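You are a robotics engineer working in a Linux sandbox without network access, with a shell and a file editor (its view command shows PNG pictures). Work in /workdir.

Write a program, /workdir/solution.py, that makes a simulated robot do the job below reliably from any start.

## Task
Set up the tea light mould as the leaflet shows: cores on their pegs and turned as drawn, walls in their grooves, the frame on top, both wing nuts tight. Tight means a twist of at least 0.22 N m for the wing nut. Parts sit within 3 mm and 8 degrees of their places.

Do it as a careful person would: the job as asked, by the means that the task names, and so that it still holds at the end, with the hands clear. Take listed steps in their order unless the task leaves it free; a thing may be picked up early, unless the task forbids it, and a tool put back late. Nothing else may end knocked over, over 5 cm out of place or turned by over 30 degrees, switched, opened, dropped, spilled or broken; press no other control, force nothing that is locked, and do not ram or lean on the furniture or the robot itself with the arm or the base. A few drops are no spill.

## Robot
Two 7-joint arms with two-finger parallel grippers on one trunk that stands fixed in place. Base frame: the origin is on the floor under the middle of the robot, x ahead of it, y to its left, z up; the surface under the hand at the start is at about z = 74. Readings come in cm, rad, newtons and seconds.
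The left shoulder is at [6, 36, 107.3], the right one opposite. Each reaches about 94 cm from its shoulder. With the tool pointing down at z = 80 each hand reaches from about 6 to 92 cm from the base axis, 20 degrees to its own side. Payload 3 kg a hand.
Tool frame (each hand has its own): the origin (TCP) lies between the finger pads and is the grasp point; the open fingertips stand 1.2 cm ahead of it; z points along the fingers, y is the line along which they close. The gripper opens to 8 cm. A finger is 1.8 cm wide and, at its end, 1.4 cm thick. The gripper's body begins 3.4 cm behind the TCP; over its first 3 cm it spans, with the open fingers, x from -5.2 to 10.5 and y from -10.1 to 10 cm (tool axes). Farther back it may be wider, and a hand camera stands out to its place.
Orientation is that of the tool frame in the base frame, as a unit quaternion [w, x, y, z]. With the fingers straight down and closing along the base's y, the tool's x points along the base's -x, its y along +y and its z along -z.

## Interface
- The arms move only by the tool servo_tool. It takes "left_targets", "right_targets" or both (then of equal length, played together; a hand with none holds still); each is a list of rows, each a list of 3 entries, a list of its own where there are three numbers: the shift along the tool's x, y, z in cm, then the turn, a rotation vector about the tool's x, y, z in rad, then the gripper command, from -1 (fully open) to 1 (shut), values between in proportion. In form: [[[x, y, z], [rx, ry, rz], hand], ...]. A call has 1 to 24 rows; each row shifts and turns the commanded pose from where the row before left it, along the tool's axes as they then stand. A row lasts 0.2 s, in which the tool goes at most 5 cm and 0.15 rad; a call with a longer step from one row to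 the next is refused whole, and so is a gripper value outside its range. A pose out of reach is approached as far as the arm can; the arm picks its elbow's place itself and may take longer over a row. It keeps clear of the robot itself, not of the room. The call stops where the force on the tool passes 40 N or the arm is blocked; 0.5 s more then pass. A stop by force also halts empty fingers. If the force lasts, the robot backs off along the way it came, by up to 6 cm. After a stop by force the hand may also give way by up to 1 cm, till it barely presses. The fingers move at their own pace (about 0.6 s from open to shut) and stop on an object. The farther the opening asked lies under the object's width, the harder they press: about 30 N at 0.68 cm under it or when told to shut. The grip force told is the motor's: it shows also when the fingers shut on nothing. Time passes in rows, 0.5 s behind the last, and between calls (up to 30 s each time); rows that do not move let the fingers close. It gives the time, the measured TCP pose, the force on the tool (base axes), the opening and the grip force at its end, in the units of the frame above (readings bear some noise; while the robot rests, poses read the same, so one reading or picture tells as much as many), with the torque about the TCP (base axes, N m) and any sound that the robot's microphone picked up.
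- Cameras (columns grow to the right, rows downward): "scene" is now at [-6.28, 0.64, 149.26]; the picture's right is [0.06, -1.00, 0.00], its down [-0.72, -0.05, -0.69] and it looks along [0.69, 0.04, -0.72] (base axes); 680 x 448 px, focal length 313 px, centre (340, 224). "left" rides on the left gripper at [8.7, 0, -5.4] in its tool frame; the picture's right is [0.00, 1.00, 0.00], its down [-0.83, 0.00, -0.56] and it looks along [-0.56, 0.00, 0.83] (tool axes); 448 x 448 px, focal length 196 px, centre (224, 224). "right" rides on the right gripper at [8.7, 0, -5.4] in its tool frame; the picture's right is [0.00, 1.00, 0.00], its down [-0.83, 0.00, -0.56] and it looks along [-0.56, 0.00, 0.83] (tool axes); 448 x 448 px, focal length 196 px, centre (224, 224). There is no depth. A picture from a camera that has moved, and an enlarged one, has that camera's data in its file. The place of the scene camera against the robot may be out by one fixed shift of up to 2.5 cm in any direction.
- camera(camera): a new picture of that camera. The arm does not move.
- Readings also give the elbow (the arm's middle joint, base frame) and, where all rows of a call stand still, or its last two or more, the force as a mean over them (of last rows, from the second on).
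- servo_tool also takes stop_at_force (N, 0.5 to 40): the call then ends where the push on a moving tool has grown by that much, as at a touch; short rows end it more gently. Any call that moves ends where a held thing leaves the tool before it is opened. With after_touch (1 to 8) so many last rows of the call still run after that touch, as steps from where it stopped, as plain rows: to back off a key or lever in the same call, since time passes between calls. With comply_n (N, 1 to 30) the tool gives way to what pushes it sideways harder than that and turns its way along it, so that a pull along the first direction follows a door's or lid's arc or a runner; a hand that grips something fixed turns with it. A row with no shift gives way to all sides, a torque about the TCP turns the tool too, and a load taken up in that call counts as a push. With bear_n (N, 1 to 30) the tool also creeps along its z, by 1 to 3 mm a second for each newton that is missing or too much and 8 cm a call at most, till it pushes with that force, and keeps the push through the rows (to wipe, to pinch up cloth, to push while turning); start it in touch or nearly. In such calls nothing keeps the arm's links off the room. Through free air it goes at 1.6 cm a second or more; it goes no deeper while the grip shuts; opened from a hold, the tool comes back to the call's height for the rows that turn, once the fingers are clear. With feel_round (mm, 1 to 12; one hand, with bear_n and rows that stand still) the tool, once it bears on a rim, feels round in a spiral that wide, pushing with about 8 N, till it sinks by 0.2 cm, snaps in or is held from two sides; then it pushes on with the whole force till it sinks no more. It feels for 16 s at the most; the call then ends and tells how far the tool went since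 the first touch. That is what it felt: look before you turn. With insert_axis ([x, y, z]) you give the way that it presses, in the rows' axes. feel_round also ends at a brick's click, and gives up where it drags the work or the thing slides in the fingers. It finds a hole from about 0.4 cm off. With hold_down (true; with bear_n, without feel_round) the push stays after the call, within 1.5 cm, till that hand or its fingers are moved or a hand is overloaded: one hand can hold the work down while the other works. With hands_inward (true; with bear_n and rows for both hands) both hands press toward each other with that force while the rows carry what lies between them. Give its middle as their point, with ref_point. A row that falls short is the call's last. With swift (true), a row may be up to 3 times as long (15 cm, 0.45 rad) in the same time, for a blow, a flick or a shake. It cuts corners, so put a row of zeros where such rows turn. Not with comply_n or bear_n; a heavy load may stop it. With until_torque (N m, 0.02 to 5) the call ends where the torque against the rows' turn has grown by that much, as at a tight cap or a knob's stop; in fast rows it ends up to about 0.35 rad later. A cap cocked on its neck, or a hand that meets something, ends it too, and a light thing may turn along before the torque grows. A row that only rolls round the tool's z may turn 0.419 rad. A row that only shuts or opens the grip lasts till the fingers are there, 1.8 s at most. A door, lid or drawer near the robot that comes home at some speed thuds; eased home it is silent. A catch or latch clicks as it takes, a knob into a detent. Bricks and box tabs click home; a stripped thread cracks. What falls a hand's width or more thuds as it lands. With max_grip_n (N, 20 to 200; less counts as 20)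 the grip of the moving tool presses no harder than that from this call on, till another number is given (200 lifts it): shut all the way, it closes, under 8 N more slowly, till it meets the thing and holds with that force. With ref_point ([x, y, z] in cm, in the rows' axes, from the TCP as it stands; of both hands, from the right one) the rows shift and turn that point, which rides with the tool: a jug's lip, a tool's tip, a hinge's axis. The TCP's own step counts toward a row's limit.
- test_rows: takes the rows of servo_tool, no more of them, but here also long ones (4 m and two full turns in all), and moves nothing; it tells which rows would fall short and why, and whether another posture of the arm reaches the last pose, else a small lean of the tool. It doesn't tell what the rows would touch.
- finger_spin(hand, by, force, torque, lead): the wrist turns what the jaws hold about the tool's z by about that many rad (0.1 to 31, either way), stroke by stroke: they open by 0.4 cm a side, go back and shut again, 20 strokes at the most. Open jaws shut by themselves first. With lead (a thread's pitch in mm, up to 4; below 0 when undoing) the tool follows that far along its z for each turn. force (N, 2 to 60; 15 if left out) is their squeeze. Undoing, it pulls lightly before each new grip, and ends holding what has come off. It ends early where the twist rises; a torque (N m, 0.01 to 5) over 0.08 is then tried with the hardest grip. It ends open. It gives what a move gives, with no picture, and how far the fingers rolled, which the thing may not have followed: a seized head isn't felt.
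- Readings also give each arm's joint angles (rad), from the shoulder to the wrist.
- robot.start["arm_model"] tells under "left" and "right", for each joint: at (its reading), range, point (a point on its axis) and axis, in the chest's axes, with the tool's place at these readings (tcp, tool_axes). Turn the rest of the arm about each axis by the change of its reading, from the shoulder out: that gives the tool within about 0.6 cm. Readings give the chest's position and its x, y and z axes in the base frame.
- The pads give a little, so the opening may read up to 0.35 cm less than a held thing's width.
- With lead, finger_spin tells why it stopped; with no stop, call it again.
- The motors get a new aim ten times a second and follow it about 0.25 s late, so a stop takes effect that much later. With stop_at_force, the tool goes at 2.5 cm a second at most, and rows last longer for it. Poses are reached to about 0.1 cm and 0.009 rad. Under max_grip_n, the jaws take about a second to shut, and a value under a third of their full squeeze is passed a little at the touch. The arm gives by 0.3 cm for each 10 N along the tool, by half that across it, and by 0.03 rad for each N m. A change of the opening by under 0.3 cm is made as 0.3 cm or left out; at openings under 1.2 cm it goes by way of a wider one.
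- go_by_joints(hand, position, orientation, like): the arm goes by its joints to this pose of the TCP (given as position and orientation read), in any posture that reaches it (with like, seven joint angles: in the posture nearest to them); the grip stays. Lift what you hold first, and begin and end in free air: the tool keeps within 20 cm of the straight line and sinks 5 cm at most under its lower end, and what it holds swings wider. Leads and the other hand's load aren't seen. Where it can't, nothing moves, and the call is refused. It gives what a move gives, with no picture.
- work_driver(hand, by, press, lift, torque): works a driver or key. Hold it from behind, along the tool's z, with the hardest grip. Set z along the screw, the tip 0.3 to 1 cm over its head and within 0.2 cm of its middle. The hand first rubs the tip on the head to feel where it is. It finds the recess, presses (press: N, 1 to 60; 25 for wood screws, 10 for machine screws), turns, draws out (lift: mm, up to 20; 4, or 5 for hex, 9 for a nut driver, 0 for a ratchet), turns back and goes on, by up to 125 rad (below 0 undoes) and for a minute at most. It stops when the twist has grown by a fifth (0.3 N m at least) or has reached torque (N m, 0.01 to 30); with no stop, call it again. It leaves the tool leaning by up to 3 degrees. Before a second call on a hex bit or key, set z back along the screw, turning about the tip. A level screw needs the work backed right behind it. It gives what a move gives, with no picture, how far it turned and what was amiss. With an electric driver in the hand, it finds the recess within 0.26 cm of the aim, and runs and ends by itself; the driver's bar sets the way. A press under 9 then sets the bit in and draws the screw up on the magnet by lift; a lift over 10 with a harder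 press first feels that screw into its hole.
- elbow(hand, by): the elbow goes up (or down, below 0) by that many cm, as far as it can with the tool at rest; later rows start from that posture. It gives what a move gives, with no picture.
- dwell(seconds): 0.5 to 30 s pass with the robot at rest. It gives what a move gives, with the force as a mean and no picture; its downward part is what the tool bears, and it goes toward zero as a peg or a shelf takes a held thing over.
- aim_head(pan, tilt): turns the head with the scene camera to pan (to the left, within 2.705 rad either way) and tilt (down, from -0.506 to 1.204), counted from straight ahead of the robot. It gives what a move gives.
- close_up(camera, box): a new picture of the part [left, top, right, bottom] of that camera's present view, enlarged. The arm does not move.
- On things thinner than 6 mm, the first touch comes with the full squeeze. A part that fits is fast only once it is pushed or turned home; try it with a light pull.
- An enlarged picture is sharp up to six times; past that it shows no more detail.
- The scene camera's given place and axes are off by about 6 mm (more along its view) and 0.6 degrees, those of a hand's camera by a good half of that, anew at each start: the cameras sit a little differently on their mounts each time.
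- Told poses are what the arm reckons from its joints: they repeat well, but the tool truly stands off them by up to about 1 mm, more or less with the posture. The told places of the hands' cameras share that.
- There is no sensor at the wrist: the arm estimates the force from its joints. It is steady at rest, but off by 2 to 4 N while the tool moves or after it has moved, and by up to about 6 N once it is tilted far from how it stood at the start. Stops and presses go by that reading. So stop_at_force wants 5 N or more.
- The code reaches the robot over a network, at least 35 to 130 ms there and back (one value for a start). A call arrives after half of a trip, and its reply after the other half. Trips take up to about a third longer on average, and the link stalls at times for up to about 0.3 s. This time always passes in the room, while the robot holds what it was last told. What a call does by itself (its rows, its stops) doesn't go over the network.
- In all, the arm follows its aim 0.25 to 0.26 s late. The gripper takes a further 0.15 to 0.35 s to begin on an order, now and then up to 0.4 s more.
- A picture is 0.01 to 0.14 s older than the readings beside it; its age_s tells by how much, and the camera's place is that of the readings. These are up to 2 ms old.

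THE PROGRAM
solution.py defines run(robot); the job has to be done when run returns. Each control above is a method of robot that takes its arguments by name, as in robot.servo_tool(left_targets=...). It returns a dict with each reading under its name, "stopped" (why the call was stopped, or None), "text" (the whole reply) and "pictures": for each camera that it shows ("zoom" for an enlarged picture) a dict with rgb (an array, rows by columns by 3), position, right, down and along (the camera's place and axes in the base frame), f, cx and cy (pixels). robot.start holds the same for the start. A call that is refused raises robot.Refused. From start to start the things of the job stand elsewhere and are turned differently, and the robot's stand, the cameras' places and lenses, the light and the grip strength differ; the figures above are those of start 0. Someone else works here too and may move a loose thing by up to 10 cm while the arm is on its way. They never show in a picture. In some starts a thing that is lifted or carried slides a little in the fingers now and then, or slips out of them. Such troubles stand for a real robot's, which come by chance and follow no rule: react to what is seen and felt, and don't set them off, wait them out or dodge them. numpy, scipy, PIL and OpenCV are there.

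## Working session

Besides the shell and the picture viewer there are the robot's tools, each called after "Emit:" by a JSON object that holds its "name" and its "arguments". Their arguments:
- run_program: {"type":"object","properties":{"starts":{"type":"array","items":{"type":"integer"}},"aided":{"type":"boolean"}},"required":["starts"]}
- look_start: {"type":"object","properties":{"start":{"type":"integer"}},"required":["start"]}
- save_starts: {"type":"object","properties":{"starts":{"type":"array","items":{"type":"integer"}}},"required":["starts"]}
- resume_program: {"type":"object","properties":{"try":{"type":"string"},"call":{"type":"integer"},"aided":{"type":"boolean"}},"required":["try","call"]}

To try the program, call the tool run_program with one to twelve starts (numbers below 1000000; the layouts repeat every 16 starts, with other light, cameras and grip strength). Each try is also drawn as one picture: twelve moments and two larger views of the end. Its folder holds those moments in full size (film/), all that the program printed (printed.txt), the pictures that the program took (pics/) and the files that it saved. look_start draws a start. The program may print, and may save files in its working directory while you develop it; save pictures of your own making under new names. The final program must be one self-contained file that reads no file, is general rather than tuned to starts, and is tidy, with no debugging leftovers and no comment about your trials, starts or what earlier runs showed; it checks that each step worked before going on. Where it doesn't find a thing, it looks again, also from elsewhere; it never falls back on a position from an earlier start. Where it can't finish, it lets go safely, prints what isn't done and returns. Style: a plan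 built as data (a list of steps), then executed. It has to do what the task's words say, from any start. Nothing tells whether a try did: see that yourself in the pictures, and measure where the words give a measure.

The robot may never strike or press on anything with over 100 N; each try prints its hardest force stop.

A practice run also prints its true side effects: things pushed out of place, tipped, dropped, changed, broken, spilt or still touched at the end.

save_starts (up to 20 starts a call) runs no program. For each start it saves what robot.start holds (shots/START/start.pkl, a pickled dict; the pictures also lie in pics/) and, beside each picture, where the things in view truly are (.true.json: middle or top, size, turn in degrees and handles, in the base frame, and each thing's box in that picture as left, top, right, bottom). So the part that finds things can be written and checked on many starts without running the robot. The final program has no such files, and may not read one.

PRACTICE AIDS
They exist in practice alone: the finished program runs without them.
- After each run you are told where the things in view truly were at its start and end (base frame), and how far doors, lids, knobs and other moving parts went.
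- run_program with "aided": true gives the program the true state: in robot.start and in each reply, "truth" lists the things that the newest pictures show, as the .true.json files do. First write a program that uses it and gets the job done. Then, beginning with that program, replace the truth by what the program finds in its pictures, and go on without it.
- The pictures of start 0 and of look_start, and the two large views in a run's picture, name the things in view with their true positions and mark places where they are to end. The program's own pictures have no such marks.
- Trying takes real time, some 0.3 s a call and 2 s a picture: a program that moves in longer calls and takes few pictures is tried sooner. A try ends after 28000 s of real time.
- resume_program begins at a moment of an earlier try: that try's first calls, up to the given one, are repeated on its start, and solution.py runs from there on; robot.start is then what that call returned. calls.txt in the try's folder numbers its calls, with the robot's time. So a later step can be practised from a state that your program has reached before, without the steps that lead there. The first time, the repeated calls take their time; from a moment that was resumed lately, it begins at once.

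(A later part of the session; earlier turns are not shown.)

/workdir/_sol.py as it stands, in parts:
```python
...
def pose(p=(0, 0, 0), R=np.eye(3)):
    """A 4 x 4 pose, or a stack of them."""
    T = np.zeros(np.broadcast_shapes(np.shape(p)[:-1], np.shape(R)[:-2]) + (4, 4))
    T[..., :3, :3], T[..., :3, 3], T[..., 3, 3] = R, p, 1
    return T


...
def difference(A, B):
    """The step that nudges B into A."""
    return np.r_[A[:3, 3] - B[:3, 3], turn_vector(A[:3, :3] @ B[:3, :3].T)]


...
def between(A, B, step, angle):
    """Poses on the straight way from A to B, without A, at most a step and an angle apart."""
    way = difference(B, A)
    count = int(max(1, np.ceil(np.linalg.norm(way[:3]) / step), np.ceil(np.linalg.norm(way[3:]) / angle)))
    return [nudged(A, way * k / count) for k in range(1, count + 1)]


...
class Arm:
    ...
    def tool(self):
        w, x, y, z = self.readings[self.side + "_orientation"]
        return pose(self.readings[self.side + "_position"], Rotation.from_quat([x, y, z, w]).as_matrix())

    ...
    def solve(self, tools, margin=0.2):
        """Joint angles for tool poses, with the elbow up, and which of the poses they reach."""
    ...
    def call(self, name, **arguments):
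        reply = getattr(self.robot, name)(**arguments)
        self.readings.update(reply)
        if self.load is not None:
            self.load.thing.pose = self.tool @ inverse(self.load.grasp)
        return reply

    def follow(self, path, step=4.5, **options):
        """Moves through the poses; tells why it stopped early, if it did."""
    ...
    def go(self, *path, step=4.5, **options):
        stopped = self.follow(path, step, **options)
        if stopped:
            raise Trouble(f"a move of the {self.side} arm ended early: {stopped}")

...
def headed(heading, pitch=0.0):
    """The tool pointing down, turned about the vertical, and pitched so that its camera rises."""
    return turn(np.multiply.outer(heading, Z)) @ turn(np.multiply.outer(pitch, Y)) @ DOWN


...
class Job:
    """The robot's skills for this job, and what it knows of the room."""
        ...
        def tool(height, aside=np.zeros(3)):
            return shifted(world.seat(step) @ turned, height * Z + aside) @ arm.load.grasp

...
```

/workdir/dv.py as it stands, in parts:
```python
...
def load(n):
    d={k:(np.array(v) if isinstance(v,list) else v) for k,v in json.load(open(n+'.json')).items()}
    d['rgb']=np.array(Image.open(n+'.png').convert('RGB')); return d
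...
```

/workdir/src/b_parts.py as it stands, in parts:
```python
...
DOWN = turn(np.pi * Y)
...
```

```bash
cd /workdir && cat src/d_world.py dev.py dev_run.py mkcp.py build.py
```

```text
# ---------------------------------------------------------------- what stands where


class World:
    """The board, the leaflet, the side wall, the mould's base and the parts, as last seen."""

    def __init__(self):
        self.board = self.leaflet = self.base = None
        self.wall_y = -np.inf
        self.loose, self.placed = [], []

    def things(self, but=()):
        known = [self.leaflet, self.base] + self.placed + self.loose
        return [t for t in known if t is not None and t not in but]

    def bodies(self, but=()):
        return [t.body for t in self.things(but)]

    def placed_bodies(self):
        return [t.body for t in self.placed]

    def points(self, but=()):
        return np.vstack([t.skin for t in self.things(but)])

    def seat(self, step):
        """Where a step's part belongs; for a cross wall, as the grooved walls stand."""
        seat = self.base.pose @ step.place
        walls = [t.pose for t in self.placed if t.kind is WALL]
        if step.kind is CROSS and len(walls) == 2:
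            grooves = np.array([(x, 0.175, 4.5) for x in (-9, -3, 3, 9)])
            ends = [min(apply(at, grooves), key=lambda p: np.linalg.norm(p - seat[:3, 3])) for at in walls]
            ends = sorted(apply(inverse(seat), np.array(ends)) * (1, 1, 0), key=lambda p: p[1])
            seat = seat @ pose(np.mean(ends, axis=0), swing(Y, ends[1] - ends[0]))
        return seat

    def move_base(self, at):
        """Sets the base's pose, and takes along what is mounted on it."""
        change = at @ inverse(self.base.pose)
        for thing in [self.base] + self.placed:
            thing.pose = change @ thing.pose

    def inset(self, points):
        """How far within the board's rim the points lie, seen from above."""
        local = apply(inverse(self.board.pose), points)
        return (BOARD.solid.high[:2] - np.abs(local[..., :2])).min(-1)

    def floor(self, points, grow=0.0):
        return np.where(self.inset(points) > -grow, BOARD_TOP, TABLE_TOP)

    def headroom(self, points):
        """How far the points stay from the table, the board and the side wall."""
        board = np.maximum(points[..., 2] - BOARD_TOP, -self.inset(points))
        return np.minimum(np.minimum(board, points[..., 2] - TABLE_TOP), points[..., 1] - self.wall_y)

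    def find_board(self, views):
        spots = lattice(45, 70, 0, step=1.0) + (60, 0, BOARD_TOP)
        purple = sum(v.sample(v.mask("purple"), spots).astype(int) for v in views)
        purple = (purple > 0.5 * sum(v.shows(spots).astype(int) for v in views)).reshape(91, 141)
        _, labels, sizes, _ = cv2.connectedComponentsWithStats(purple.astype(np.uint8))
        if len(sizes) < 2 or sizes[1:, 4].max() < 600:
            return False
        spots = spots[labels.ravel() == 1 + sizes[1:, 4].argmax(), :2]
        (x, y), (a, b), angle = cv2.minAreaRect(spots.astype(np.float32))
        heading = (np.radians(angle + 90 * (a < b)) % np.pi) - np.pi
        at = pose((x, y, TABLE_TOP), turn(heading * Z))
        self.board = Thing(BOARD, fit(BOARD.solid, at, views, spread(3, 0.01, 0.001, 0.1), (2, 1, 0.6)))
        self.leaflet = Thing(LEAFLET, self.board.pose @ pose(36 * Y))
        return True

    def find_side_wall(self, views):
        """The table ends at a wall on the right, where its wood gives way to grey."""
        y = np.arange(self.board.middle[1] - 42, -100, -0.5)
        wood, seen = 0, 0
        for x in self.board.middle[0] + np.arange(-12, 13, 4):
            line = np.c_[np.full(len(y), x), y, np.full(len(y), TABLE_TOP)]
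            for view in views:
                shown = view.shows(line) & view.clear(line)
                seen, wood = seen + shown, wood + (shown & view.sample(view.mask("wood"), line))
        self.wall_y = y[np.argmax(np.cumsum(wood - 0.5 * seen))] + 1.0

    def find_leaflet(self, views):
        turns = turn(np.outer(np.radians(np.arange(-40, 41, 4)), Z)) @ self.board.pose[:3, :3]
        behind = apply(self.board.pose, 36 * Y)
        slopes = [outline_slopes(v, "grey", self.things([self.leaflet]), behind, 1.2)[:1] for v in views]
        poses, offsets = LEAFLET.lying(turns, *behind[:2], TABLE_TOP), lattice(14, 30, 0, step=1.0)
        scores = sweep(LEAFLET.solid, poses, offsets, views, slopes, count=120)
        self.leaflet = Thing(LEAFLET, best_poses(LEAFLET, poses, offsets, scores, 1)[0][0])

    def floors(self, spot, size):
        """The heights at which a thing of the size may lie about a spot: table, board or mould."""
        floors = {float(self.floor(spot, grow)) for grow in (-3, 3)}
        if self.base and BASE.plain.distance(apply(inverse(self.base.pose), spot) * (1, 1, 0)) < 2 + 0.4 * size:
            top = max([BOARD_TOP + 2.5] + [t.skin[:, 2].max() for t in self.placed if t.kind is not NUT])
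            floors |= set(np.arange(BOARD_TOP + 0.75, top + 0.4, 0.75))
        return np.array(sorted(floors))

    def rest_search(self, kind, spot, half, step, views, slopes, count):
        """The best outlines of a thing that lies level about a spot, with their scores."""
        poses = kind.lying(resting_turns(kind, 1.5 * step), *spot[:2], 0)
        lifts = np.outer(self.floors(spot, kind.solid.radius), Z)
        offsets = (lattice(half, half, 0, step=step) + lifts[:, None]).reshape(-1, 3)
        return best_poses(kind, poses, offsets, sweep(kind.plain, poses, offsets, views, slopes, 32), count)

    def scan(self, kind, count, views, margin=12):
        """Up to so many things of the kind that wide views show and that are not yet known."""
        others, known = self.bodies(), self.things()
        step = 0.4 if kind is NUT else 0.5
        slopes = [outline_slopes(v, kind.colour, known, self.board.middle, step) for v in views]
        spots = apply(self.board.pose, lattice(41 + margin, 17 + margin, 0, step=0.7) + 1.5 * Z)
        spots = spots[spots[:, 1] > self.wall_y + 2]
        if self.base:
            spots = np.vstack([spots, apply(self.base.pose, lattice(14, 6, 2.8, step=0.7) + 4.5 * Z)])
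        rims = sum(v.sample(np.abs(sum(s)[1:-1, 1:-1]) > 0.4, spots).astype(int) for v, s in zip(views, slopes))
        seen = sum(v.shows(spots).astype(int) for v in views)
        inward = circle(min(kind.solid.high[:2]), 8)[:, None]
        tiles = np.unique(np.round((spots[rims > 0.4 * seen, :2] + inward).reshape(-1, 2) / 6), axis=0) * 6
        found, things = [], []
        for x, y in tiles:
            spot = np.array([x, y, BOARD_TOP])
            showing = [(v, s) for v, s in zip(views, slopes) if v.shows(spot, -30)]
            if showing:
                found += self.rest_search(kind, spot, 3, step, *zip(*showing), 1)
        for at, score in sorted(found, key=lambda f: -f[1]):
            if score > 0.4 and len(things) < count and self.vacant(kind, at, things):
                at = fit(kind.plain, at, views, spread(1, 0.1, 0.01, 1), (0.6, 0.45, 0.3), others)
                if Match(kind, at, views, others).colour > 0.3:
                    things.append(Thing(kind, at))
        return things

    def locate(self, thing, views):
        """The best match for a thing about where it was: as it was, lying level, or lying anyhow."""
        kind, known, near = thing.kind, self.things([thing]), thing.middle
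        others, long = self.bodies([thing]), kind.solid.radius > 5
        step, free = 0.4 if long else 0.25, spread(2, 1, 0.5, 1)

        def best(poses):
            matches = [refined(kind, at, views, others, free) for at in poses]
            return max(matches, key=lambda m: m.score - max(0, self.sunk(thing, m.pose) - 0.25))

        def slopes(cell):
            return [outline_slopes(v, kind.colour, known, near, cell) for v in views]

        starts = [at for at, _ in self.rest_search(kind, near, 3, step, views, slopes(step), 4)]
        match = best([thing.pose] + starts)
        if match.score < 0.62 or self.sunk(thing, match.pose) > 0.25:
            starts.append(match.pose)
            for width, count, cell in ((3.0, 1500, 0.7), (1.2, 800, 0.4), (0.4, 400, 0.25)):
                cell *= 1.4 if long else 1
                poses = np.vstack([starts] + [jostled(kind, at, width, count // len(starts)) for at in starts])
                offsets = lattice(*[(1 + (width > 2)) * cell] * 3, step=cell)
                scores = sweep(kind.plain, poses, offsets, views, slopes(cell))
                starts = [at for at, _ in best_poses(kind, poses, offsets, scores, 10)]
            match = best([match.pose] + starts)
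        match = best_variant(kind, match.pose, views, others, thing.pose)
        return refined(kind, match.pose, views, others, free, 0.17)

    def sunk(self, thing, at):
        """How deep a thing at the pose would stand in the table, the board or the mould."""
        skin = apply(at, thing.kind.solid.skin)
        solids = [t.body for t in [self.base] + self.placed if t is not thing]
        return -min([self.headroom(skin).min()] + [s.distance(apply(inverse(T), skin)).min() for s, T in solids])

    def laid(self, kind, at, within=0.12):
        """The pose set level on its floor, if it is as good as that."""
        ups = np.array([v[:3, :3] @ R[2] for R in kind.rests for v in kind.alike]) @ at[:3, :3].T
        up, pivot = ups[ups[:, 2].argmax()], apply(at, kind.pivot)
        level = kind.lying(swing(up, Z) @ at[:3, :3], *pivot[:2], self.floor(pivot))
        return level if mismatch(kind, at, level, np.eye(4)[None]) < within else at

    def vacant(self, kind, at, more):
        """Whether a thing of the kind could lie there beside those known."""
        pivot = apply(at, kind.pivot)
        points = np.vstack([t.skin for t in self.things() + more])
        at = shifted(at, np.outer((0, 0.8), Z))
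        twins = [t for t in self.things() + more if t.kind is kind and np.linalg.norm(t.middle - pivot) < 1.8]
        return not twins and kind.solid.room(at, points).max() > -0.4
import time as _time, pickle as _pickle, traceback as _tb
from PIL import Image as _Image
np.set_printoptions(precision=2, suppress=True, linewidth=200)
_T0 = _time.time(); _N = [0]; _JOB = []
def note(*a): print('%4.0f' % (_time.time() - _T0), *a, flush=True)
def _overlay(name, kind, at, views, others):
    ims = []
    for v in views[:4]:
        im = v.rgb.astype(np.uint8).copy()
        e = Edges(v, kind.solid, at, 0.1, others); uv = v.project(e.p)[0]
        for (a, b), s in zip(uv, e.support): cv2.circle(im, (int(a * 16), int(b * 16)), 14, (0, 255, 0) if s > .5 else (255, 0, 0), -1, cv2.LINE_AA, 4)
        ims.append(cv2.resize(im, (448, 448)))
    _N[0] += 1; f = 'o%03d_%s_%s.jpg' % (_N[0], name, kind.name.split()[0]); _Image.fromarray(np.hstack(ims)).save(f, quality=88); return f
def _slim(views):
    import copy
    out = []
    for v in views:
        v = copy.copy(v); v.blurs = {}; v.rgb = v.rgb.astype(np.uint8); v.shade = v.shade.astype(np.uint8); v.bodies = [('FINGER' if s is FINGER else 'PALM_FRONT', T) for s, T in v.bodies]; out.append(v.__dict__)
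    return out
def _wstate(W):
    d = lambda t: t and (t.kind.name, t.pose, t.socket_seen)
    return dict(board=d(W.board), leaflet=d(W.leaflet), base=d(W.base), wall_y=W.wall_y, loose=[d(t) for t in W.loose], placed=[d(t) for t in W.placed])
def _keep(f, **k):
    _pickle.dump(dict(k, world=_wstate(_JOB[0].world)), open(f[:-4] + '.pkl', 'wb'))
_tracked = tracked
def tracked(kind, at, views, others, weights, **k):
    m = _tracked(kind, at, views, others, weights, **k)
    f = _overlay('tr', kind, m.pose, views, others); d = difference(m.pose @ pose(kind.pivot), at @ pose(kind.pivot))
    if m.score < 0.6: _keep(f, kind=kind.name, at=at, views=_slim(views), weights=weights)
    note('   ', f[:-4], 'e%.2f c%.2f' % (m.edges, m.colour), d[:3], np.degrees(d[3:]).round(1)); return m
_locate = World.locate
def _loc(self, thing, views, **k):
    m = _locate(self, thing, views, **k); kind = thing.kind
    f = _overlay('loc', kind, m.pose, views, self.bodies([thing])); p = apply(m.pose, kind.pivot)
    _keep(f, kind=kind.name, at=thing.pose, views=_slim(views))
    note('   ', f[:-4], 'e%.2f c%.2f' % (m.edges, m.colour), p, 'moved', p - thing.middle, 'up', m.pose[2, :3], 'off level %.2f' % mismatch(kind, m.pose, self.laid(kind, m.pose, np.inf))); return m
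World.locate = _loc
_nm = Planner.next_move
def _next(self, thing, step, offers, *a):
    m = _nm(self, thing, step, offers, *a)
    if m.arm: note('  move', thing.kind.name, m.arm.side, 'cost %.1f w%.2f tilt %.0f>%.0f' % (m.cost, m.width, np.degrees(tilt(thing.pose @ m.grasp)), np.degrees(tilt(m.to @ m.grasp))), 'home' if m.home else m.to[:3, 3], 'grasp', m.grasp[:3, 3])
    return m
Planner.next_move = _next
def _wrap(cls, name, after):
    f = getattr(cls, name)
    def g(self, *a, **k):
        r = f(self, *a, **k); after(self, r, *a); return r
    setattr(cls, name, g)
_wrap(Job, '__init__', lambda j, r, *a: _JOB.append(j))
_wrap(Job, 'calibrate', lambda j, r, arm: note('mount', arm.side, difference(arm.mount, np.eye(4)) * [1, 1, 1, 57, 57, 57], 'base', j.world.base.pose[:3, 3], 'yaw %.2f' % np.degrees(np.arctan2(*j.world.base.pose[1::-1, 0]))))
_wrap(Job, 'find_parts', lambda j, r, *a: note('parts', ' '.join('%s(%.1f,%.1f)' % (t.kind.name[:4], *t.middle[:2]) for t in j.world.loose)))
_wrap(Arm, 'shut', lambda a, r: note('  gap %.2f' % a.gap, a.readings[a.side + '_grasp_force'], a.readings[a.side + '_force']))
_call = Arm.call
def _c(self, name, **k):
    r = _call(self, name, **k)
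    if r.get('stopped') and 'as much as was asked' not in r['stopped']: note('  STOP', name, r['stopped'][:90])
    for line in r.get('text', '').splitlines():
        if any(w in line.lower() for w in ('sound', 'heard', 'thud', 'click', 'crack')): note('  SOUND', line[:120])
    return r
Arm.call = _c
_KINDS = {k.name: k for k in (BASE, WALL, CROSS, FRAME, NUT, STAR, HEART, HEXAGON, BOARD, LEAFLET)}
_CALLS = [0]
class _Counting:
    def __init__(s, r): s.__dict__['r'] = r; s.__dict__['start'] = r.start
    def __getattr__(s, n):
        f = getattr(s.r, n)
        if not callable(f) or isinstance(f, type): return f
        def g(**k):
            _CALLS[0] += 1; return f(**k)
        return g
def _load_world(W, d):
    def t(x):
        th = Thing(_KINDS[x[0]], x[1]); th.socket_seen = x[2]; return th
    W.board, W.leaflet, W.base, W.wall_y = t(d['board']), t(d['leaflet']), t(d['base']), d['wall_y']
    W.loose, W.placed = [t(x) for x in d['loose']], [t(x) for x in d['placed']]
def _checkpoint(job):
    W = job.world
    d = dict(world=_wstate(W), start={k: v for k, v in job.robot.start.items() if k != 'truth'}, readings={k: v for k, v in job.arms[0].readings.items() if k not in ('pictures', 'truth')}, calls=_CALLS[0], surveys=job.surveys,
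             fitted={PLAN.index(s): W.placed.index(t) for s, t in job.fitted.items()},
             arms=[(a.mount, a.aim, a.opening, a.load and (W.loose.index(a.load.thing) if a.load.thing in W.loose else -1, a.load.grasp, a.load.width)) for a in job.arms])
    _pickle.dump(d, open('cp%d.pkl' % _CALLS[0], 'wb')); return _CALLS[0]
def _restore(robot, d):
    robot.__dict__['start'] = d['start']; job = Job(robot); job.arms[0].readings.update(d['readings']); _load_world(job.world, d['world']); _CALLS[0] = d['calls']; job.surveys = d['surveys']
    job.fitted = {PLAN[i]: job.world.placed[j] for i, j in d['fitted'].items()}
    for a, (m, aim, o, l) in zip(job.arms, d['arms']):
        a.mount, a.aim, a.opening = m, aim, o; a.load = l and Load(job.world.loose[l[0]], l[1], l[2])
    return job
def run(robot):
    global OFFSET
    job = _restore(_Counting(robot), _pickle.loads(CP)) if 'CP' in globals() else Job(_Counting(robot))
    try:
        if job.world.base is None: job.take_stock()
        for step in PLAN[:STEPS]:
            if step in job.fitted: continue
            note('STEP', step.words, 'cp', _checkpoint(job))
            OFFSET = unit(CHANCE.normal(size=2)) * 0.17
            for _ in range(6):
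                try:
                    job.advance(step)
                except Trouble as t:
                    note('TROUBLE', t); job.recover(t)
                if step in job.fitted: break
            else: break
            if PLAN.index(step) in (2, 4, 8, 9): job.inspect()
        note('END cp', _checkpoint(job))
    except Exception:
        note(_tb.format_exc()[-700:])
STEPS = 11
import sys,glob
f='/workdir/runs/%s/cp%s.pkl'%(sys.argv[1],sys.argv[2])
import pickle,zlib,base64
d=pickle.load(open(f,'rb'))
for k,p in d['start']['pictures'].items(): p['rgb']=p['rgb'][::2,::2]
open('/workdir/dev_cp.py','w').write('import zlib as _z, base64 as _b\nCP=_z.decompress(_b.b85decode(%r))\n'%base64.b85encode(zlib.compress(pickle.dumps(d))))
import glob,sys
parts=[open(f).read().strip('\n') for f in sorted(glob.glob('/workdir/src/[a-y]_*.py'))]
src='\n\n\n'.join(parts)+'\n'
if __name__=='__main__':
    extra=''.join('\n\n'+open(a).read() for a in sys.argv[1:])
    open('/workdir/solution.py','w').write(src+extra)
    compile(src+extra,'solution.py','exec'); print(len(src.splitlines()),'lines')
else:
    open('/workdir/_sol.py','w').write(src)
```

```bash
cd /workdir && cat src/c_vision.py
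```

```text
# ---------------------------------------------------------------- pictures

# Colours as (log red / green, log blue / green), in light and in shade.
SHADES = [("purple", 0.1, 0.29), ("wood", 0.11, -0.2), ("grey", 0.01, 0.02), ("wood", 0.2, -0.45),
          ("pink", 0.36, 0.14), ("pink", 0.8, 0.2), ("blue", -0.4, 0.36), ("blue", -1.0, 0.5),
          ("yellow", 0.08, -0.7), ("yellow", 0.25, -1.4), ("green", -0.45, -0.2),
          ("orange", 0.55, -0.55)]


def chroma(rgb):
    return np.log((rgb[..., [0, 2]] + 4) / (rgb[..., 1:2] + 4))


def colour_cast(picture):
    """The shift of a camera's colours that shows most of the board, the table and grey at once."""
    seen = chroma(cv2.GaussianBlur(np.asarray(picture["rgb"], np.float32), (0, 0), 1)).reshape(-1, 2)
    shifts, score = np.linspace(-0.305, 0.305, 62), 0
    for (_, a, b), width in zip(SHADES, (2, 3, 5)):
        counts = np.histogram2d(*seen.T, bins=(shifts + a, shifts + b))[0]
        score = score + np.log(cv2.GaussianBlur(counts, (0, 0), width) + 1)
    return shifts[list(np.unravel_index(score.argmax(), score.shape))] + 0.005


def in_sight(eye, points, bodies, grow=0.0):
    """Which of the points none of the bodies hides."""
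    clear = np.ones(len(points), bool)
    if len(points):
        middle = points.mean(0)
        size = np.linalg.norm(points - middle, axis=1).max() + grow
        for solid, at in bodies:
            way, to = middle - eye, apply(at, solid.middle) - eye
            if np.linalg.norm(to - way * np.clip(to @ way / (way @ way), 0, 1)) < size + solid.radius:
                back = inverse(at)
                clear &= ~solid.hides(apply(back, eye), apply(back, points), grow)
    return clear


class Thing:
    """Something of a known kind at a pose in the room."""

    def __init__(self, kind, at):
        self.kind, self.pose = kind, at
        self.socket_seen = len(kind.variants) <= 2

    @property
    def middle(self):
        return apply(self.pose, self.kind.pivot)

    @property
    def skin(self):
        return apply(self.pose, self.kind.solid.skin)

    @property
    def body(self):
        return self.kind.solid, self.pose


class View:
    """A picture with its camera's pose, and the bodies known to stand in front of the camera."""

    def __init__(self, picture, cast, mount=np.eye(4), bodies=()):
        self.rgb = np.asarray(picture["rgb"], np.float32)
        axes = np.c_[picture["right"], picture["down"], picture["along"]]
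        self.told = pose(picture["position"], Rotation.from_matrix(axes).as_matrix())
        self.pose = self.told @ mount
        self.f, self.centre = picture["f"], np.array([picture["cx"], picture["cy"]]) - 0.5
        self.size = np.array(self.rgb.shape[1::-1])
        self.bodies = list(bodies)
        self.blurs, self.drawn = {}, {}
        smooth = self.blurred(0.7)
        colours = chroma(smooth) - np.float32(cast)
        self.shade = np.argmin([np.sum((colours - np.float32(s[1:])) ** 2, -1) for s in SHADES], axis=0)
        self.shade[smooth.min(-1) > 240] = [s[0] for s in SHADES].index("grey")
        self.lit = smooth.max(-1) > 25

    @property
    def eye(self):
        return self.pose[:3, 3]

    def blurred(self, sigma):
        sigma = 2 ** (round(2 * np.log2(sigma)) / 2)
        if sigma not in self.blurs:
            self.blurs[sigma] = cv2.GaussianBlur(self.rgb, (0, 0), sigma)
        return self.blurs[sigma]

    def mask(self, colour):
        return np.array([s[0] == colour for s in SHADES])[self.shade] & self.lit

    def project(self, points):
        """Pixels of the points, and the pixels to a cm there (0 behind the camera)."""
        local = apply(inverse(self.pose), points)
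        scale = self.f / np.maximum(local[..., 2], 0.5)
        return self.centre + local[..., :2] * scale[..., None], scale * (local[..., 2] > 0.5)

    def shows(self, points, border=0):
        uv, scale = self.project(points)
        return (scale > 0) & np.all((uv >= border) & (uv <= self.size - 1 - border), axis=-1)

    def sample(self, image, points):
        """The image at the points, 0 where they lie outside it."""
        u, v = np.clip(self.project(points)[0].round(), 0, self.size - 1).astype(int).T
        return image[v, u] * self.shows(points)

    def onto(self, pixels, height):
        """Where the pixels' rays meet a level plane."""
        rays = np.c_[(pixels - self.centre) / self.f, np.ones(len(pixels))] @ self.pose[:3, :3].T
        return self.eye + rays * (height - self.eye[2]) / np.minimum(rays[:, 2:], -1e-3)

    def silhouette(self, bodies, grow=0.0):
        image = np.zeros(self.rgb.shape[:2], np.uint8)
        for solid, at in bodies:
            for piece in solid.pieces:
                uv, scale = self.project(apply(at, piece))
                if scale.any():
                    hull = cv2.convexHull(np.round(16 * uv.clip(-5000, 5000)).astype(np.int32))
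                    cv2.fillConvexPoly(image, hull, 1, shift=4)
                    if grow:
                        width = int(np.clip(2 * grow * np.median(scale), 1, 60))
                        cv2.polylines(image, [hull], True, 1, width, shift=4)
        return image > 0

    def known_edges(self, things):
        """The pixels near the edges that the things show."""
        key = b"".join(t.pose.tobytes() for t in things)
        if key not in self.drawn:
            image = np.zeros(self.rgb.shape[:2], np.uint8)
            for thing in things:
                points = apply(thing.pose, thing.kind.solid.edges(apply(inverse(thing.pose), self.eye))[0])
                points = points[self.shows(points)]
                points = points[self.clear(points, [t.body for t in things if t is not thing], 0)]
                for uv, scale in zip(*self.project(points)):
                    cv2.circle(image, tuple(uv.round().astype(int).tolist()), int(2 + 0.16 * scale), 1, -1)
            self.drawn = {key: image > 0}
        return self.drawn[key]

    def clear(self, points, others=(), grow=0.08):
        return in_sight(self.eye, points, self.bodies + list(others), grow)


# ---------------------------------------------------------------- fitting shapes to pictures


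class Edges:
    """The edges of a posed solid in a view, each point matched with the nearest step in colour.

    miss is how far (cm) each point must move along its normal to lie on that step.
    """

    def __init__(self, view, solid, at, reach, others=()):
        p, m, outline, marked = solid.edges(apply(inverse(at), view.eye))
        p, m = apply(at, p), m @ at[:3, :3].T
        uv, scale = view.project(p)
        span = np.maximum(reach * scale, 2.0)
        keep = view.shows(p, span[:, None])
        keep[keep] = view.clear(p[keep], others)
        p, m, uv, scale, span = (v[keep] for v in (p, m, uv, scale, span))
        self.p, self.m, self.scale, self.outline, self.marked = p, m, scale, outline[keep], marked[keep]
        self.miss, self.found = np.zeros(len(p)), np.zeros(len(p), bool)
        if not len(p):
            return
        across = (m @ view.pose[:3, :3])[:, :2]
        slant, across = np.linalg.norm(across, axis=1), unit(across)
        k = np.linspace(-1.25, 1.25, 31)
        sigma = max(0.7, np.median(span) / 12)
        profile = 0
        for aside in (-1.5, 0, 1.5):
            middle = uv + aside * across[:, ::-1] * (1, -1)
            xy = (middle[:, None] + across[:, None] * np.outer(span, k)[..., None]).astype(np.float32)
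            profile = profile + cv2.remap(view.blurred(sigma), xy, None, cv2.INTER_CUBIC,
                                          borderMode=cv2.BORDER_REPLICATE) / 3
        slope = np.linalg.norm(profile[:, 2:] - profile[:, :-2], axis=2) * 6 / span[:, None]
        peak = (slope[:, 1:-1] > slope[:, :-2]) & (slope[:, 1:-1] >= slope[:, 2:])
        score = np.sqrt(slope[:, 1:-1]) * peak * np.exp(-1.2 * k[2:-2] ** 2)
        j, i = score.argmax(1) + 1, np.arange(len(p))
        a, b, c = slope[i, j - 1], slope[i, j], slope[i, j + 1]
        self.miss = (k[j + 1] + (a - c) / np.minimum(a - 2 * b + c, -1e-6) / 24) * span * slant / scale
        self.found = (score.max(1) > 0) & (b * max(1, sigma) > 5)

    @property
    def support(self):
        return self.found * np.exp(-(self.miss / np.hypot(0.05, 0.8 / self.scale)) ** 2)


def spread(across, up, tilt, yaw):
    """How sure a pose is beforehand, as a weight for each of its six steps."""
    return np.diag(1 / np.array([across, across, up, tilt, tilt, yaw]) ** 2)


def fit(solid, at, views, weights, reaches, others=(), prior=None, mount=None):
    """The pose that lays the solid's edges on the pictures' edges, kept near the prior one.

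    Given the mount of the views' camera, this is corrected too and returned after the pose.
    """
    centred = pose(solid.middle)
    prior = at if prior is None else prior
    for reach in reaches:
        rows, misses, sure = [], [], []
        for view in views:
            e = Edges(view, solid, at, reach, others)
            p, m = e.p[e.found], e.m[e.found]
            own = m @ view.pose[:3, :3]
            rows.append(np.c_[m, np.cross(p - apply(at, solid.middle), m),
                              -own, np.cross(own, apply(inverse(view.pose), p))])
            misses.append(e.miss[e.found])
            sure.append(0.3 / (0.02 ** 2 + 1 / e.scale[e.found] ** 2))
        count = 6 if mount is None else 12
        A, miss, sure = np.vstack(rows)[:, :count], np.concatenate(misses), np.concatenate(sure)
        W = np.diag(np.r_[np.zeros(6), [4.0] * 3, [1e4] * 3])[:count, :count]
        W[:6, :6] = weights
        off = difference(at @ centred, prior @ centred)
        if mount is not None:
            off = np.r_[off, difference(mount, np.eye(4))]
        step = np.zeros(count)
        for _ in range(5):
            w = sure / (1 + ((miss - A @ step) / (0.4 * reach)) ** 2) ** 2
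            step = np.linalg.solve(A.T @ (A * w[:, None]) + W, A.T @ (w * miss) - W @ off)
        at = nudged(at @ centred, step[:6]) @ inverse(centred)
        if mount is not None:
            mount = mount @ pose(step[6:9], turn(step[9:]))
            for view in views:
                view.pose = view.told @ mount
    return at if mount is None else (at, mount)


class Match:
    """How well a kind at a pose agrees with the views."""

    def __init__(self, kind, at, views, others=()):
        self.pose = at
        support, marks, filled = [], [], []
        for view in views:
            e = Edges(view, kind.solid, at, 0.1, others)
            support.append(e.support)
            marks.append(e.support[e.marked])
            inner = e.p[e.outline] - e.m[e.outline] * np.maximum(0.12, 1.5 / e.scale[e.outline, None])
            filled.append(view.sample(view.mask(kind.colour), inner))
        support, marks, filled = (np.concatenate(v) for v in (support, marks, filled))
        self.edges = support.sum() / (len(support) + 10)
        self.colour = filled.sum() / (len(filled) + 5)
        self.evidence = np.sum(support - 0.4) + 4 * np.sum(marks - 0.5)
        self.marks = marks.sum() / (len(marks) + 3)
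        self.score = self.edges * (0.5 + 0.5 * self.colour)


def outline_slopes(view, colour, things, near, step):
    """Maps of the rims of a colour's patches that the known things leave unexplained.

    The first holds the rim's outward normal as a complex number. Where the colour tells nothing, in
    front of known things of that colour, the second holds the squared normal of any edge.
    """
    mask = cv2.morphologyEx(view.mask(colour).astype(np.float32), cv2.MORPH_OPEN, np.ones((3, 3)))
    sigma = np.clip(0.7 * step * view.project(near)[1], 0.8, 20)
    soft = cv2.GaussianBlur(mask, (0, 0), sigma)
    slope = cv2.Sobel(soft, -1, 1, 0) + 1j * cv2.Sobel(soft, -1, 0, 1)
    hand = view.silhouette(view.bodies, grow=0.5 * step + 0.1)
    blind = view.silhouette([t.body for t in things if t.kind.colour == colour], grow=0.5 * step + 0.1)
    bright = np.log(view.blurred(1.0).sum(-1) + 30)
    edge = cv2.Sobel(bright, -1, 1, 0) + 1j * cv2.Sobel(bright, -1, 0, 1)
    edge = edge ** 2 / (np.abs(edge) ** 2 + 0.04) * ~view.known_edges(things)
    edge = cv2.GaussianBlur(np.dstack([edge.real, edge.imag]), (0, 0), sigma) @ [1, 1j] * max(1, 0.5 * sigma)
    edge *= (blind & ~hand & ~view.silhouette([t.body for t in things if t.kind is LEAFLET], 2)) / (1 + np.abs(edge))
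    maps = [-slope * sigma * 0.31 * ~(blind | hand)] + [1.5 * edge] * bool(edge.any())
    return [np.pad(m.astype(np.complex64), 1) for m in maps]


def sweep(solid, poses, offsets, views, slopes, count=48):
    """For each pose and each offset from it, how well the outline lies on the maps' rims."""
    parallel = np.sum(np.abs(solid.t @ solid.t.T) > 0.99, axis=1)
    draw = np.random.default_rng(0).exponential(size=len(parallel)) * parallel ** 0.7
    pick = np.argsort(draw + 1e6 * solid.marked)[:6 * count]
    p, t, n1, n2 = solid.p[pick], solid.t[pick], solid.n1[pick], solid.n2[pick]
    total = np.zeros((len(poses), len(offsets)), np.float32)
    for view, maps in zip(views, slopes):
        shifts = (offsets @ view.pose[:3, :3]).astype(np.float32)
        for first in range(0, len(poses), 32):
            seen = inverse(view.pose) @ poses[first:first + 32]
            sight = inverse(seen)[:, None, :3, 3] - p
            outline = (np.sum(sight * n1, -1) > 0) != (np.sum(sight * n2, -1) > 0)
            k = np.argsort(~outline, axis=1, kind="stable")[:, :count]
            m = np.cross(t[k], np.take_along_axis(sight, k[..., None], 1))
            m *= np.sign(np.sum(m * (n1 + n2)[k], -1, keepdims=True))
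            m = unit((m @ np.swapaxes(seen[:, :3, :3], 1, 2))[..., :2]) @ [1, -1j]
            used = np.take_along_axis(outline, k, 1)
            share = used / (used.sum(1, keepdims=True) + 1)
            local = apply(seen, p[k]).astype(np.float32)
            x, y, z = (local[..., i, None] + shifts[:, i] for i in range(3))
            scale = np.float32(view.f) / np.maximum(z, 0.5)
            u = np.clip(x * scale + np.float32(view.centre[0] + 1.5), 0, view.size[0] + 1).astype(np.int32)
            v = np.clip(y * scale + np.float32(view.centre[1] + 1.5), 0, view.size[1] + 1).astype(np.int32)
            pixels = v * (view.size[0] + 2) + u
            for power, image in enumerate(maps, 1):
                normals = (share * m ** power).astype(np.complex64)
                total[first:first + 32] += (normals[:, None] @ image.ravel()[pixels])[:, 0].real
    return total


def lattice(*halves, step):
    axes = [np.arange(-round(h / step), round(h / step) + 1) * step for h in halves]
    return np.array(list(itertools.product(*axes)))


def resting_turns(kind, step):
    """The kind's rests at every heading, so finely that no corner is farther off than the step."""
    count = int(np.ceil(2 * np.pi * kind.solid.radius / step / 12)) * 12
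    turns = np.array([turn(2 * np.pi * k / count * Z) @ R for R in kind.rests for k in range(count)])
    return turns[distinct(turns, kind.alike[:, :3, :3], 1.2 * np.pi / count)]


def best_poses(kind, poses, offsets, scores, count):
    """The best scoring poses that are not the same over again, with their scores."""
    found = []
    for i in np.argsort(-scores.max(1))[:30 * count]:
        at = shifted(poses[i], offsets[scores[i].argmax()])
        if len(found) < count and all(mismatch(kind, at, other) > 0.9 for other, _ in found):
            found.append((at, scores[i].max()))
    return found


def mismatch(kind, A, B, turns=None):
    """How far the kind's corners lie apart at most between two poses, up to its symmetry."""
    corners = box(*np.c_[kind.solid.low, kind.solid.high].ravel())
    turns = kind.alike if turns is None else turns
    return np.linalg.norm(apply(A @ turns, corners) - apply(B, corners), axis=-1).max(-1).min()


def jostled(kind, at, width, count):
    """Poses turned at random about the pivot, so that the corners move by about the width."""
    half = (kind.solid.high - kind.solid.low) / 2
    vectors = CHANCE.normal(size=(count, 3)) * width / np.hypot(np.roll(half, 1), np.roll(half, 2))
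    return at @ pose(kind.pivot, turn(vectors)) @ pose(-kind.pivot)


def refined(kind, at, views, others, weights, reach=0.35, prior=None):
    reaches = [r for r in (0.7, 0.5, 0.35, 0.25, 0.17, 0.12, 0.08) if r <= reach]
    at = fit(kind.solid, at, views, weights, reaches, others, prior)
    return Match(kind, at, views, others)


def tracked(kind, at, views, others, weights, enough=0.62, tries=16, width=0.35):
    """The match of a thing that should be near the pose, tried from about it where it is poor."""
    best = max((refined(kind, at, views, others, weights, reach) for reach in (0.17, 0.5)),
               key=lambda m: m.edges)
    for start in jostled(kind, at, width, tries):
        if best.edges < enough:
            start = shifted(start, CHANCE.normal(size=3) * 0.7 * width)
            best = max(best, refined(kind, start, views, others, weights, prior=at), key=lambda m: m.edges)
    return best


def best_variant(kind, at, views, others, like):
    """Of the poses with this outline, the one whose details the views bear out.

    Where they do not tell, it is the one most like the given pose.
    """
    matches = [Match(kind, at @ v, views, others) for v in kind.alike]
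    return max(matches, key=lambda m: m.evidence - apart(m.pose, like)[1])
```

```bash
cd /workdir && ls runs | tail -8; ls runs/021_start4 | head -30; head -c 1500 runs/021_start4/calls.txt; echo; tail -5 runs/021_start4/calls.txt | cut -c1-400; grep -n "STOP\|TROUBLE\|STEP" runs/021_start*/printed.txt | cut -c1-200
```

```text
013_start3
014_start5
017_start5
018_start5
019_start5
020_start5
021_start1
021_start4
calls.txt
film
film.png
pics
printed.txt
solution.py
1 1.4 s servo_tool
2 3.8 s servo_tool
3 3.9 s camera
4 5.2 s servo_tool
5 7.2 s servo_tool
6 7.3 s camera
7 9.1 s servo_tool
8 9.2 s camera
9 11.4 s servo_tool
10 15.2 s servo_tool
11 15.3 s camera
12 17.1 s servo_tool
13 17.2 s camera
14 36.3 s servo_tool
15 36.4 s close_up
16 36.5 s close_up
17 40.4 s servo_tool
18 40.5 s close_up
19 40.6 s close_up
20 44.4 s servo_tool
21 44.5 s close_up
22 44.7 s close_up
23 50.9 s servo_tool
24 55.1 s servo_tool
25 55.2 s close_up
26 55.3 s close_up
27 60.2 s servo_tool

23 50.9 s servo_tool
24 55.1 s servo_tool
25 55.2 s close_up
26 55.3 s close_up
27 60.2 s servo_tool
runs/021_start1/printed.txt:5:  81 STEP star core on its peg cp 42
runs/021_start1/printed.txt:18: 149   STOP servo_tool stopped in row 5 (left hand): it sank and bears again, or is held from two sides; the comm
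runs/021_start1/printed.txt:20: 152 STEP heart core on its peg cp 75
runs/021_start1/printed.txt:32: 195   STOP servo_tool stopped in row 5 (left hand): it sank and bears again, or is held from two sides; the comm
runs/021_start1/printed.txt:34: 198 STEP hexagon core on its peg cp 101
runs/021_start1/printed.txt:35: 208   STOP servo_tool stopped in row 6 (right hand): the arm was blocked; the commanded pose is now the measured
runs/021_start1/printed.txt:36: 208 TROUBLE a move of the right arm ended early: stopped in row 6 (right hand): the arm was blocked; the commanded pose is now the measured one
runs/021_start1/printed.txt:40: 226   STOP servo_tool stopped in row 7 (right hand): the arm was blocked; the commanded pose is now the measured
runs/021_start1/printed.txt:41: 226 TROUBLE the fingers met something above the hexagon core
runs/021_start1/printed.txt:42: 234   STOP servo_tool stopped in row 12 (right hand): the arm was blocked (forearm on something outside); the co
runs/021_start1/printed.txt:43: 234 TROUBLE a move of the right arm ended early: stopped in row 12 (right hand): the arm was blocked (forearm on something outside); the commanded pose is now the measu
runs/021_start1/printed.txt:49: 259   STOP servo_tool stopped in row 7 (right hand): the held thing left the tool; the commanded pose is now the
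runs/021_start1/printed.txt:50: 259 TROUBLE the hexagon core slipped out of the fingers
runs/021_start1/printed.txt:51: 269   STOP servo_tool stopped in row 6 (right hand): the arm was blocked (forearm on something outside); the com
runs/021_start4/printed.txt:3:  49   STOP servo_tool stopped in row 13 (right hand): the arm was blocked; the commanded pose is now the measure
```

```bash
cd /workdir && python3 - <<'E'
import pickle,numpy as np
np.set_printoptions(precision=3,suppress=True,linewidth=200)
import glob
for s in (100,101,104):
    d=pickle.load(open(f'shots/{s}/start.pkl','rb'))
    m=d['arm_model']['right']
    print(s,d['chest position'])
    if s==100:
        for k in m: print(k,np.array(m[k]))
for f in sorted(glob.glob('runs/021_start*/cp*.pkl'))+sorted(glob.glob('runs/02[0]_start*/cp*.pkl')):
    d=pickle.load(open(f,'rb'));r=d['readings']
    print(f,'wall %.1f'%d['world']['wall_y'])
    for s in ('left','right'): print('   ',s,np.array(r[s+'_position']),np.array(r[s+'_joint angles']),r[s+'_elbow'])
E
```

```text
100 [-0.01, -0.01, 107.29]
at [ 0.159 -0.208  0.117  2.535  0.035  0.814  0.249]
range [[-2.862  2.862]
 [-1.728  1.728]
 [-2.862  2.862]
 [ 0.105  3.037]
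 [-2.862  2.862]
 [-0.576  3.124]
 [-3.648  2.077]]
point [[  6.   -36.     0.  ]
 [  6.   -36.     0.  ]
 [ -0.44 -37.03  30.92]
 [  7.33 -34.81  32.61]
 [ 39.78 -26.22  12.23]
 [ 39.78 -26.22  12.23]
 [ 48.3  -24.03   1.53]]
axis [[ 0.     0.     1.   ]
 [-0.158  0.987  0.   ]
 [-0.204 -0.033  0.979]
 [-0.27   0.963 -0.024]
 [ 0.704  0.18  -0.687]
 [-0.247  0.969  0.001]
 [-0.     0.001 -1.   ]]
slides [False False False False False False False]
tcp [ 48.3  -24.02  -8.47]
tool_axes [[-1.    -0.001  0.   ]
 [-0.001  1.     0.001]
 [-0.     0.001 -1.   ]]
101 [-0.0, 0.02, 107.29]
104 [-0.01, -0.01, 107.31]
runs/021_start1/cp101.pkl wall -52.0
    left [51.96  9.99 81.84] [-0.007  0.452  0.485  2.264 -0.4    0.529 -2.334] [26.42, 32.31, 132.51]
    right [ 38.   -35.01 109.98] [-0.496 -0.84   0.44   2.66   0.342  1.288 -0.293] [-8.6, -24.1, 133.91]
runs/021_start1/cp42.pkl wall -52.0
    left [48.55 16.41 89.82] [-0.14   0.038  0.583  2.609  0.593  0.328 -1.279] [14.6, 32.58, 138.61]
    right [ 37.92 -34.9  109.92] [-0.506 -0.846  0.452  2.66   0.349  1.293 -0.293] [-8.59, -23.8, 133.8]
runs/021_start1/cp75.pkl wall -52.0
    left [51.05 16.25 84.01] [ 0.215  0.264  0.183  2.447 -0.105  0.405  0.213] [21.41, 31.1, 135.71]
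    right [ 38.01 -35.01 109.98] [-0.497 -0.841  0.442  2.66   0.342  1.288 -0.293] [-8.62, -24.0, 133.91]
runs/020_start5/cp130.pkl wall -61.1
    left [ 38.01  39.9  109.89] [-0.089 -0.747 -0.03   2.669 -0.017  1.222 -0.105] [-9.39, 34.89, 136.1]
    right [ 69.51 -31.91 104.01] [-2.327 -0.955  1.866  1.283  0.782  1.838 -0.361] [30.41, -21.59, 123.61]
runs/020_start5/cp40.pkl wall -61.1
    left [63.   -2.46 91.33] [ 0.641  0.592 -0.054  1.637  0.037  0.911  1.358] [25.9, 21.71, 128.89]
    right [ 38.08 -40.01 110.08] [ 0.23  -0.782 -0.3    2.66  -0.227  1.25   0.084] [-9.7, -42.2, 135.3]
```

```bash
cd /workdir && cat > dev_ik.py <<'E'
def run(robot):
    job = Job(robot); log = []
    rng = np.random.default_rng(3)
    for arm in job.arms:
        other = job.planner.other(arm)
        other.go(pose((45, 42 * other.sign, 110), DOWN))
        seq = [(arm.tool, arm.joints, 'start')]
        goals = [pose((38, 36 * arm.sign, 110), DOWN), pose((55, 33 * arm.sign, 92), headed(0.8)), pose((60, 0, 92), headed(-1.5 * arm.sign, 0.3)), pose((38, 36 * arm.sign, 110), DOWN),
                 pose((45, 10 * arm.sign, 92), headed(1.5, 0.3)), pose((38, 36 * arm.sign, 110), DOWN), pose((68, 30 * arm.sign, 95), headed(-1.2, -0.3)), pose((50, 0, 95), headed(0, 0.35)), pose((45, 36 * arm.sign, 110), DOWN)]
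        for gi, goal in enumerate(goals):
            for T in between(arm.aim, goal, 4.4, 0.13):
                s = arm.follow([T]); seq.append((arm.tool, arm.joints, s))
            print(arm.side, gi, arm.tool[:3, 3], arm.joints, arm.readings[arm.side + '_elbow'], arm.solve(arm.tool[None])[0][0])
            if gi in (3, 5):
                for k in range(3):
                    arm.go(arm.aim); seq.append((arm.tool, arm.joints, 'still'))
                print('  still', arm.joints)
        t = arm.readings['time']
        r = arm.call('elbow', hand=arm.side, by=20); print('elbow', arm.joints, arm.readings[arm.side + '_elbow'], r['time'] - t, r['text'][:200], difference(arm.tool, arm.aim)); t = r['time']
        q = arm.solve(arm.aim[None])[0][0]; x, y, z, w = Rotation.from_matrix(arm.aim[:3, :3]).as_quat()
        r = arm.call('go_by_joints', hand=arm.side, position=arm.aim[:3, 3].tolist(), orientation=[w, x, y, z], like=q.tolist()); print('gbj', arm.joints, q, r['time'] - t, r['text'][:200], difference(arm.tool, arm.aim))
        log.append(seq)
    _pickle.dump((log, robot.start['arm_model'], robot.start['chest position']), open('ik.pkl', 'wb'))
E
python3 build.py dev.py dev_ik.py
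```

```text
1890 lines
```

Emit:
{"name": "run_program", "arguments": {"starts": [5], "aided": true}}

```text
start 5: the program ran to its end; ended at 185 s after 202 calls; force stops 0; side effects: none; picture: runs/022_start5/film.png
truly, at the start (base frame, cm): mould base middle [65.6, 0.0, 78.8], turned -90.0 degrees; star core middle [77.1, -7.8, 76.1], turned -111.0 degrees; heart core middle [74.6, 8.0, 76.1], turned 1.0 degrees; hexagon core middle [69.0, -37.9, 76.1], turned 145.0 degrees; grooved wall middle [66.0, 39.1, 77.0], turned -32.0 degrees; grooved wall middle [53.7, -31.9, 77.0], turned 87.0 degrees; cross wall middle [69.1, 21.9, 76.8], turned -108.0 degrees; cross wall middle [56.1, 21.0, 76.8], turned 119.0 degrees; cross wall middle [76.0, -19.9, 76.8], turned -46.0 degrees; cross wall middle [64.3, -27.7, 76.8], turned 27.0 degrees; clamp frame middle [53.8, 0.0, 75.3], turned -90.0 degrees; wing nut middle [48.6, 22.0, 75.5], turned -52.0 degrees; wing nut middle [69.5, -28.3, 75.5], turned -117.0 degrees; work board middle [65.6, 0.0, 74.4], turned -90.0 degrees
truly, at the end (base frame, cm): mould base middle [65.6, 0.0, 78.8], turned -90.0 degrees; star core middle [77.1, -7.8, 76.1], turned -111.0 degrees; heart core middle [74.6, 8.0, 76.1], turned 1.0 degrees; hexagon core middle [69.0, -37.9, 76.1], turned 145.0 degrees; grooved wall middle [66.0, 39.1, 77.0], turned -32.0 degrees; grooved wall middle [53.7, -31.9, 77.0], turned 87.0 degrees; cross wall middle [69.1, 21.9, 76.8], turned -108.0 degrees; cross wall middle [56.1, 21.0, 76.8], turned 119.0 degrees; cross wall middle [76.0, -19.9, 76.8], turned -46.0 degrees; cross wall middle [64.3, -27.7, 76.8], turned 27.0 degrees; clamp frame middle [53.8, 0.0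, 75.3], turned -90.0 degrees; wing nut middle [48.6, 22.0, 75.5], turned -52.0 degrees; wing nut middle [69.5, -28.3, 75.5], turned -117.0 degrees
: [0.01, 0.15, -0.15]
left_finger_gap: 8.0
left_grasp_force: 0.1
le [-0.01  0.03  0.    0.    0.    0.  ]
gbj [ 0.   -0.51  0.    2.5  -0.    1.15  0.  ] [ 0.   -0.51  0.    2.5   0.    1.15 -0.  ] 1.2999999999999972 time: 99.2
left_position: [45.01, 36.02, 109.96]
left_orientation: [-0.002, 0.001, 1.0, 0.001]
left_force: [-0.6, -0.4, 0.3]
left_ft_torque: [-0.07, 0.04, -0.23]
left_finger_gap: 8.0
left_grasp_force: [ 0.    0.01 -0.04  0.    0.   -0.  ]
right 0 [ 37.96 -35.97 109.96] [-0.02 -0.76  0.02  2.68  0.01  1.23 -0.01] [-9.79, -35.49, 135.89] [ 0.   -0.76  0.    2.68 -0.    1.22  0.  ]
right 1 [ 55.01 -33.02  91.98] [ 0.12  0.07 -0.06  2.42  0.01  0.65 -0.74] [16.38, -35.19, 138.31] [ 0.03  0.07  0.03  2.42 -0.    0.65 -0.73]
right 2 [59.94  0.03 92.  ] [ 0.51  0.58  0.17  1.61 -0.34  1.18 -0.68] [26.48, -23.01, 129.2] [ 0.52  0.58  0.15  1.61 -0.33  1.18 -0.69]
right 3 [ 38.   -35.98 109.98] [ 0.12 -0.77 -0.1   2.68 -0.07  1.23  0.08] [-9.81, -38.69, 135.8] [ 0.   -0.76  0.    2.68 -0.    1.22  0.01]
  still [ 0.12 -0.77 -0.1   2.68 -0.08  1.23  0.07]
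right 4 [ 45.02 -10.02  91.99] [ 0.52  0.1   0.14  2.34 -0.3   0.93 -0.64] [15.4, -29.39, 137.89] [ 0.35  0.11  0.31  2.34 -0.32  0.94 -0.62]
right 5 [ 37.99 -36.02 110.  ] [ 0.12 -0.76 -0.1   2.67 -0.08  1.23  0.07] [-9.69, -38.7, 135.81] [-0.   -0.76  0.    2.68 -0.    1.22  0.  ]
  still [ 0.12 -0.76 -0.1   2.67 -0.08  1.23  0.07]
right 6 [ 68.07 -29.97  95.01] [ 0.05  0.34  0.12  1.95 -0.46  0.83  1.66] [24.31, -34.19, 134.3] [ 0.17  0.34 -0.02  1.96 -0.4   0.82  1.63]
right 7 [50.05  0.03 94.96] [0.13 0.41 0.54 1.88 0.01 1.19 0.66] [24.21, -29.29, 133.49] [0.32 0.37 0.33 1.88 0.1  1.19 0.6 ]
right 8 [ 44.99 -35.96 110.08] [-0.21 -0.52  0.19  2.5   0.1   1.16 -0.09] [-2.2, -32.69, 138.7] [ 0.   -0.51  0.    2.5   0.    1.15  0.  ]
elbow [-0.21 -0.52  0.19  2.5   0.1   1.16 -0.08] [-2.1, -32.7, 138.79] 0.9000000000000057 time: 183.5
left_position: [45.04, 42.01, 110.03]
left_orientation: [-0.001, 0.001, 1.0, 0.001]
left_force: [-0.2, 0.1, 0.8]
left_ft_torque: [-0.05, 0.06, -0.03]
left_finger_gap: 8.0
left_grasp_force: [-0.01  0.01  0.08 -0.    0.   -0.  ]
gbj [-0.02 -0.51  0.02  2.5   0.01  1.15 -0.  ] [-0.   -0.51 -0.    2.5  -0.    1.15  0.  ] 1.1999999999999886 time: 184.7
left_position: [45.03, 42.01, 110.03]
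left_orientation: [-0.001, 0.001, 1.0, 0.001]
left_force: [0.0, -0.2, 1.1]
left_ft_torque: [-0.08, 0.14, -0.03]
left_finger_gap: 8.0
left_grasp_force: [-0.02 -0.02 -0.05 -0.    0.   -0.  ]
```

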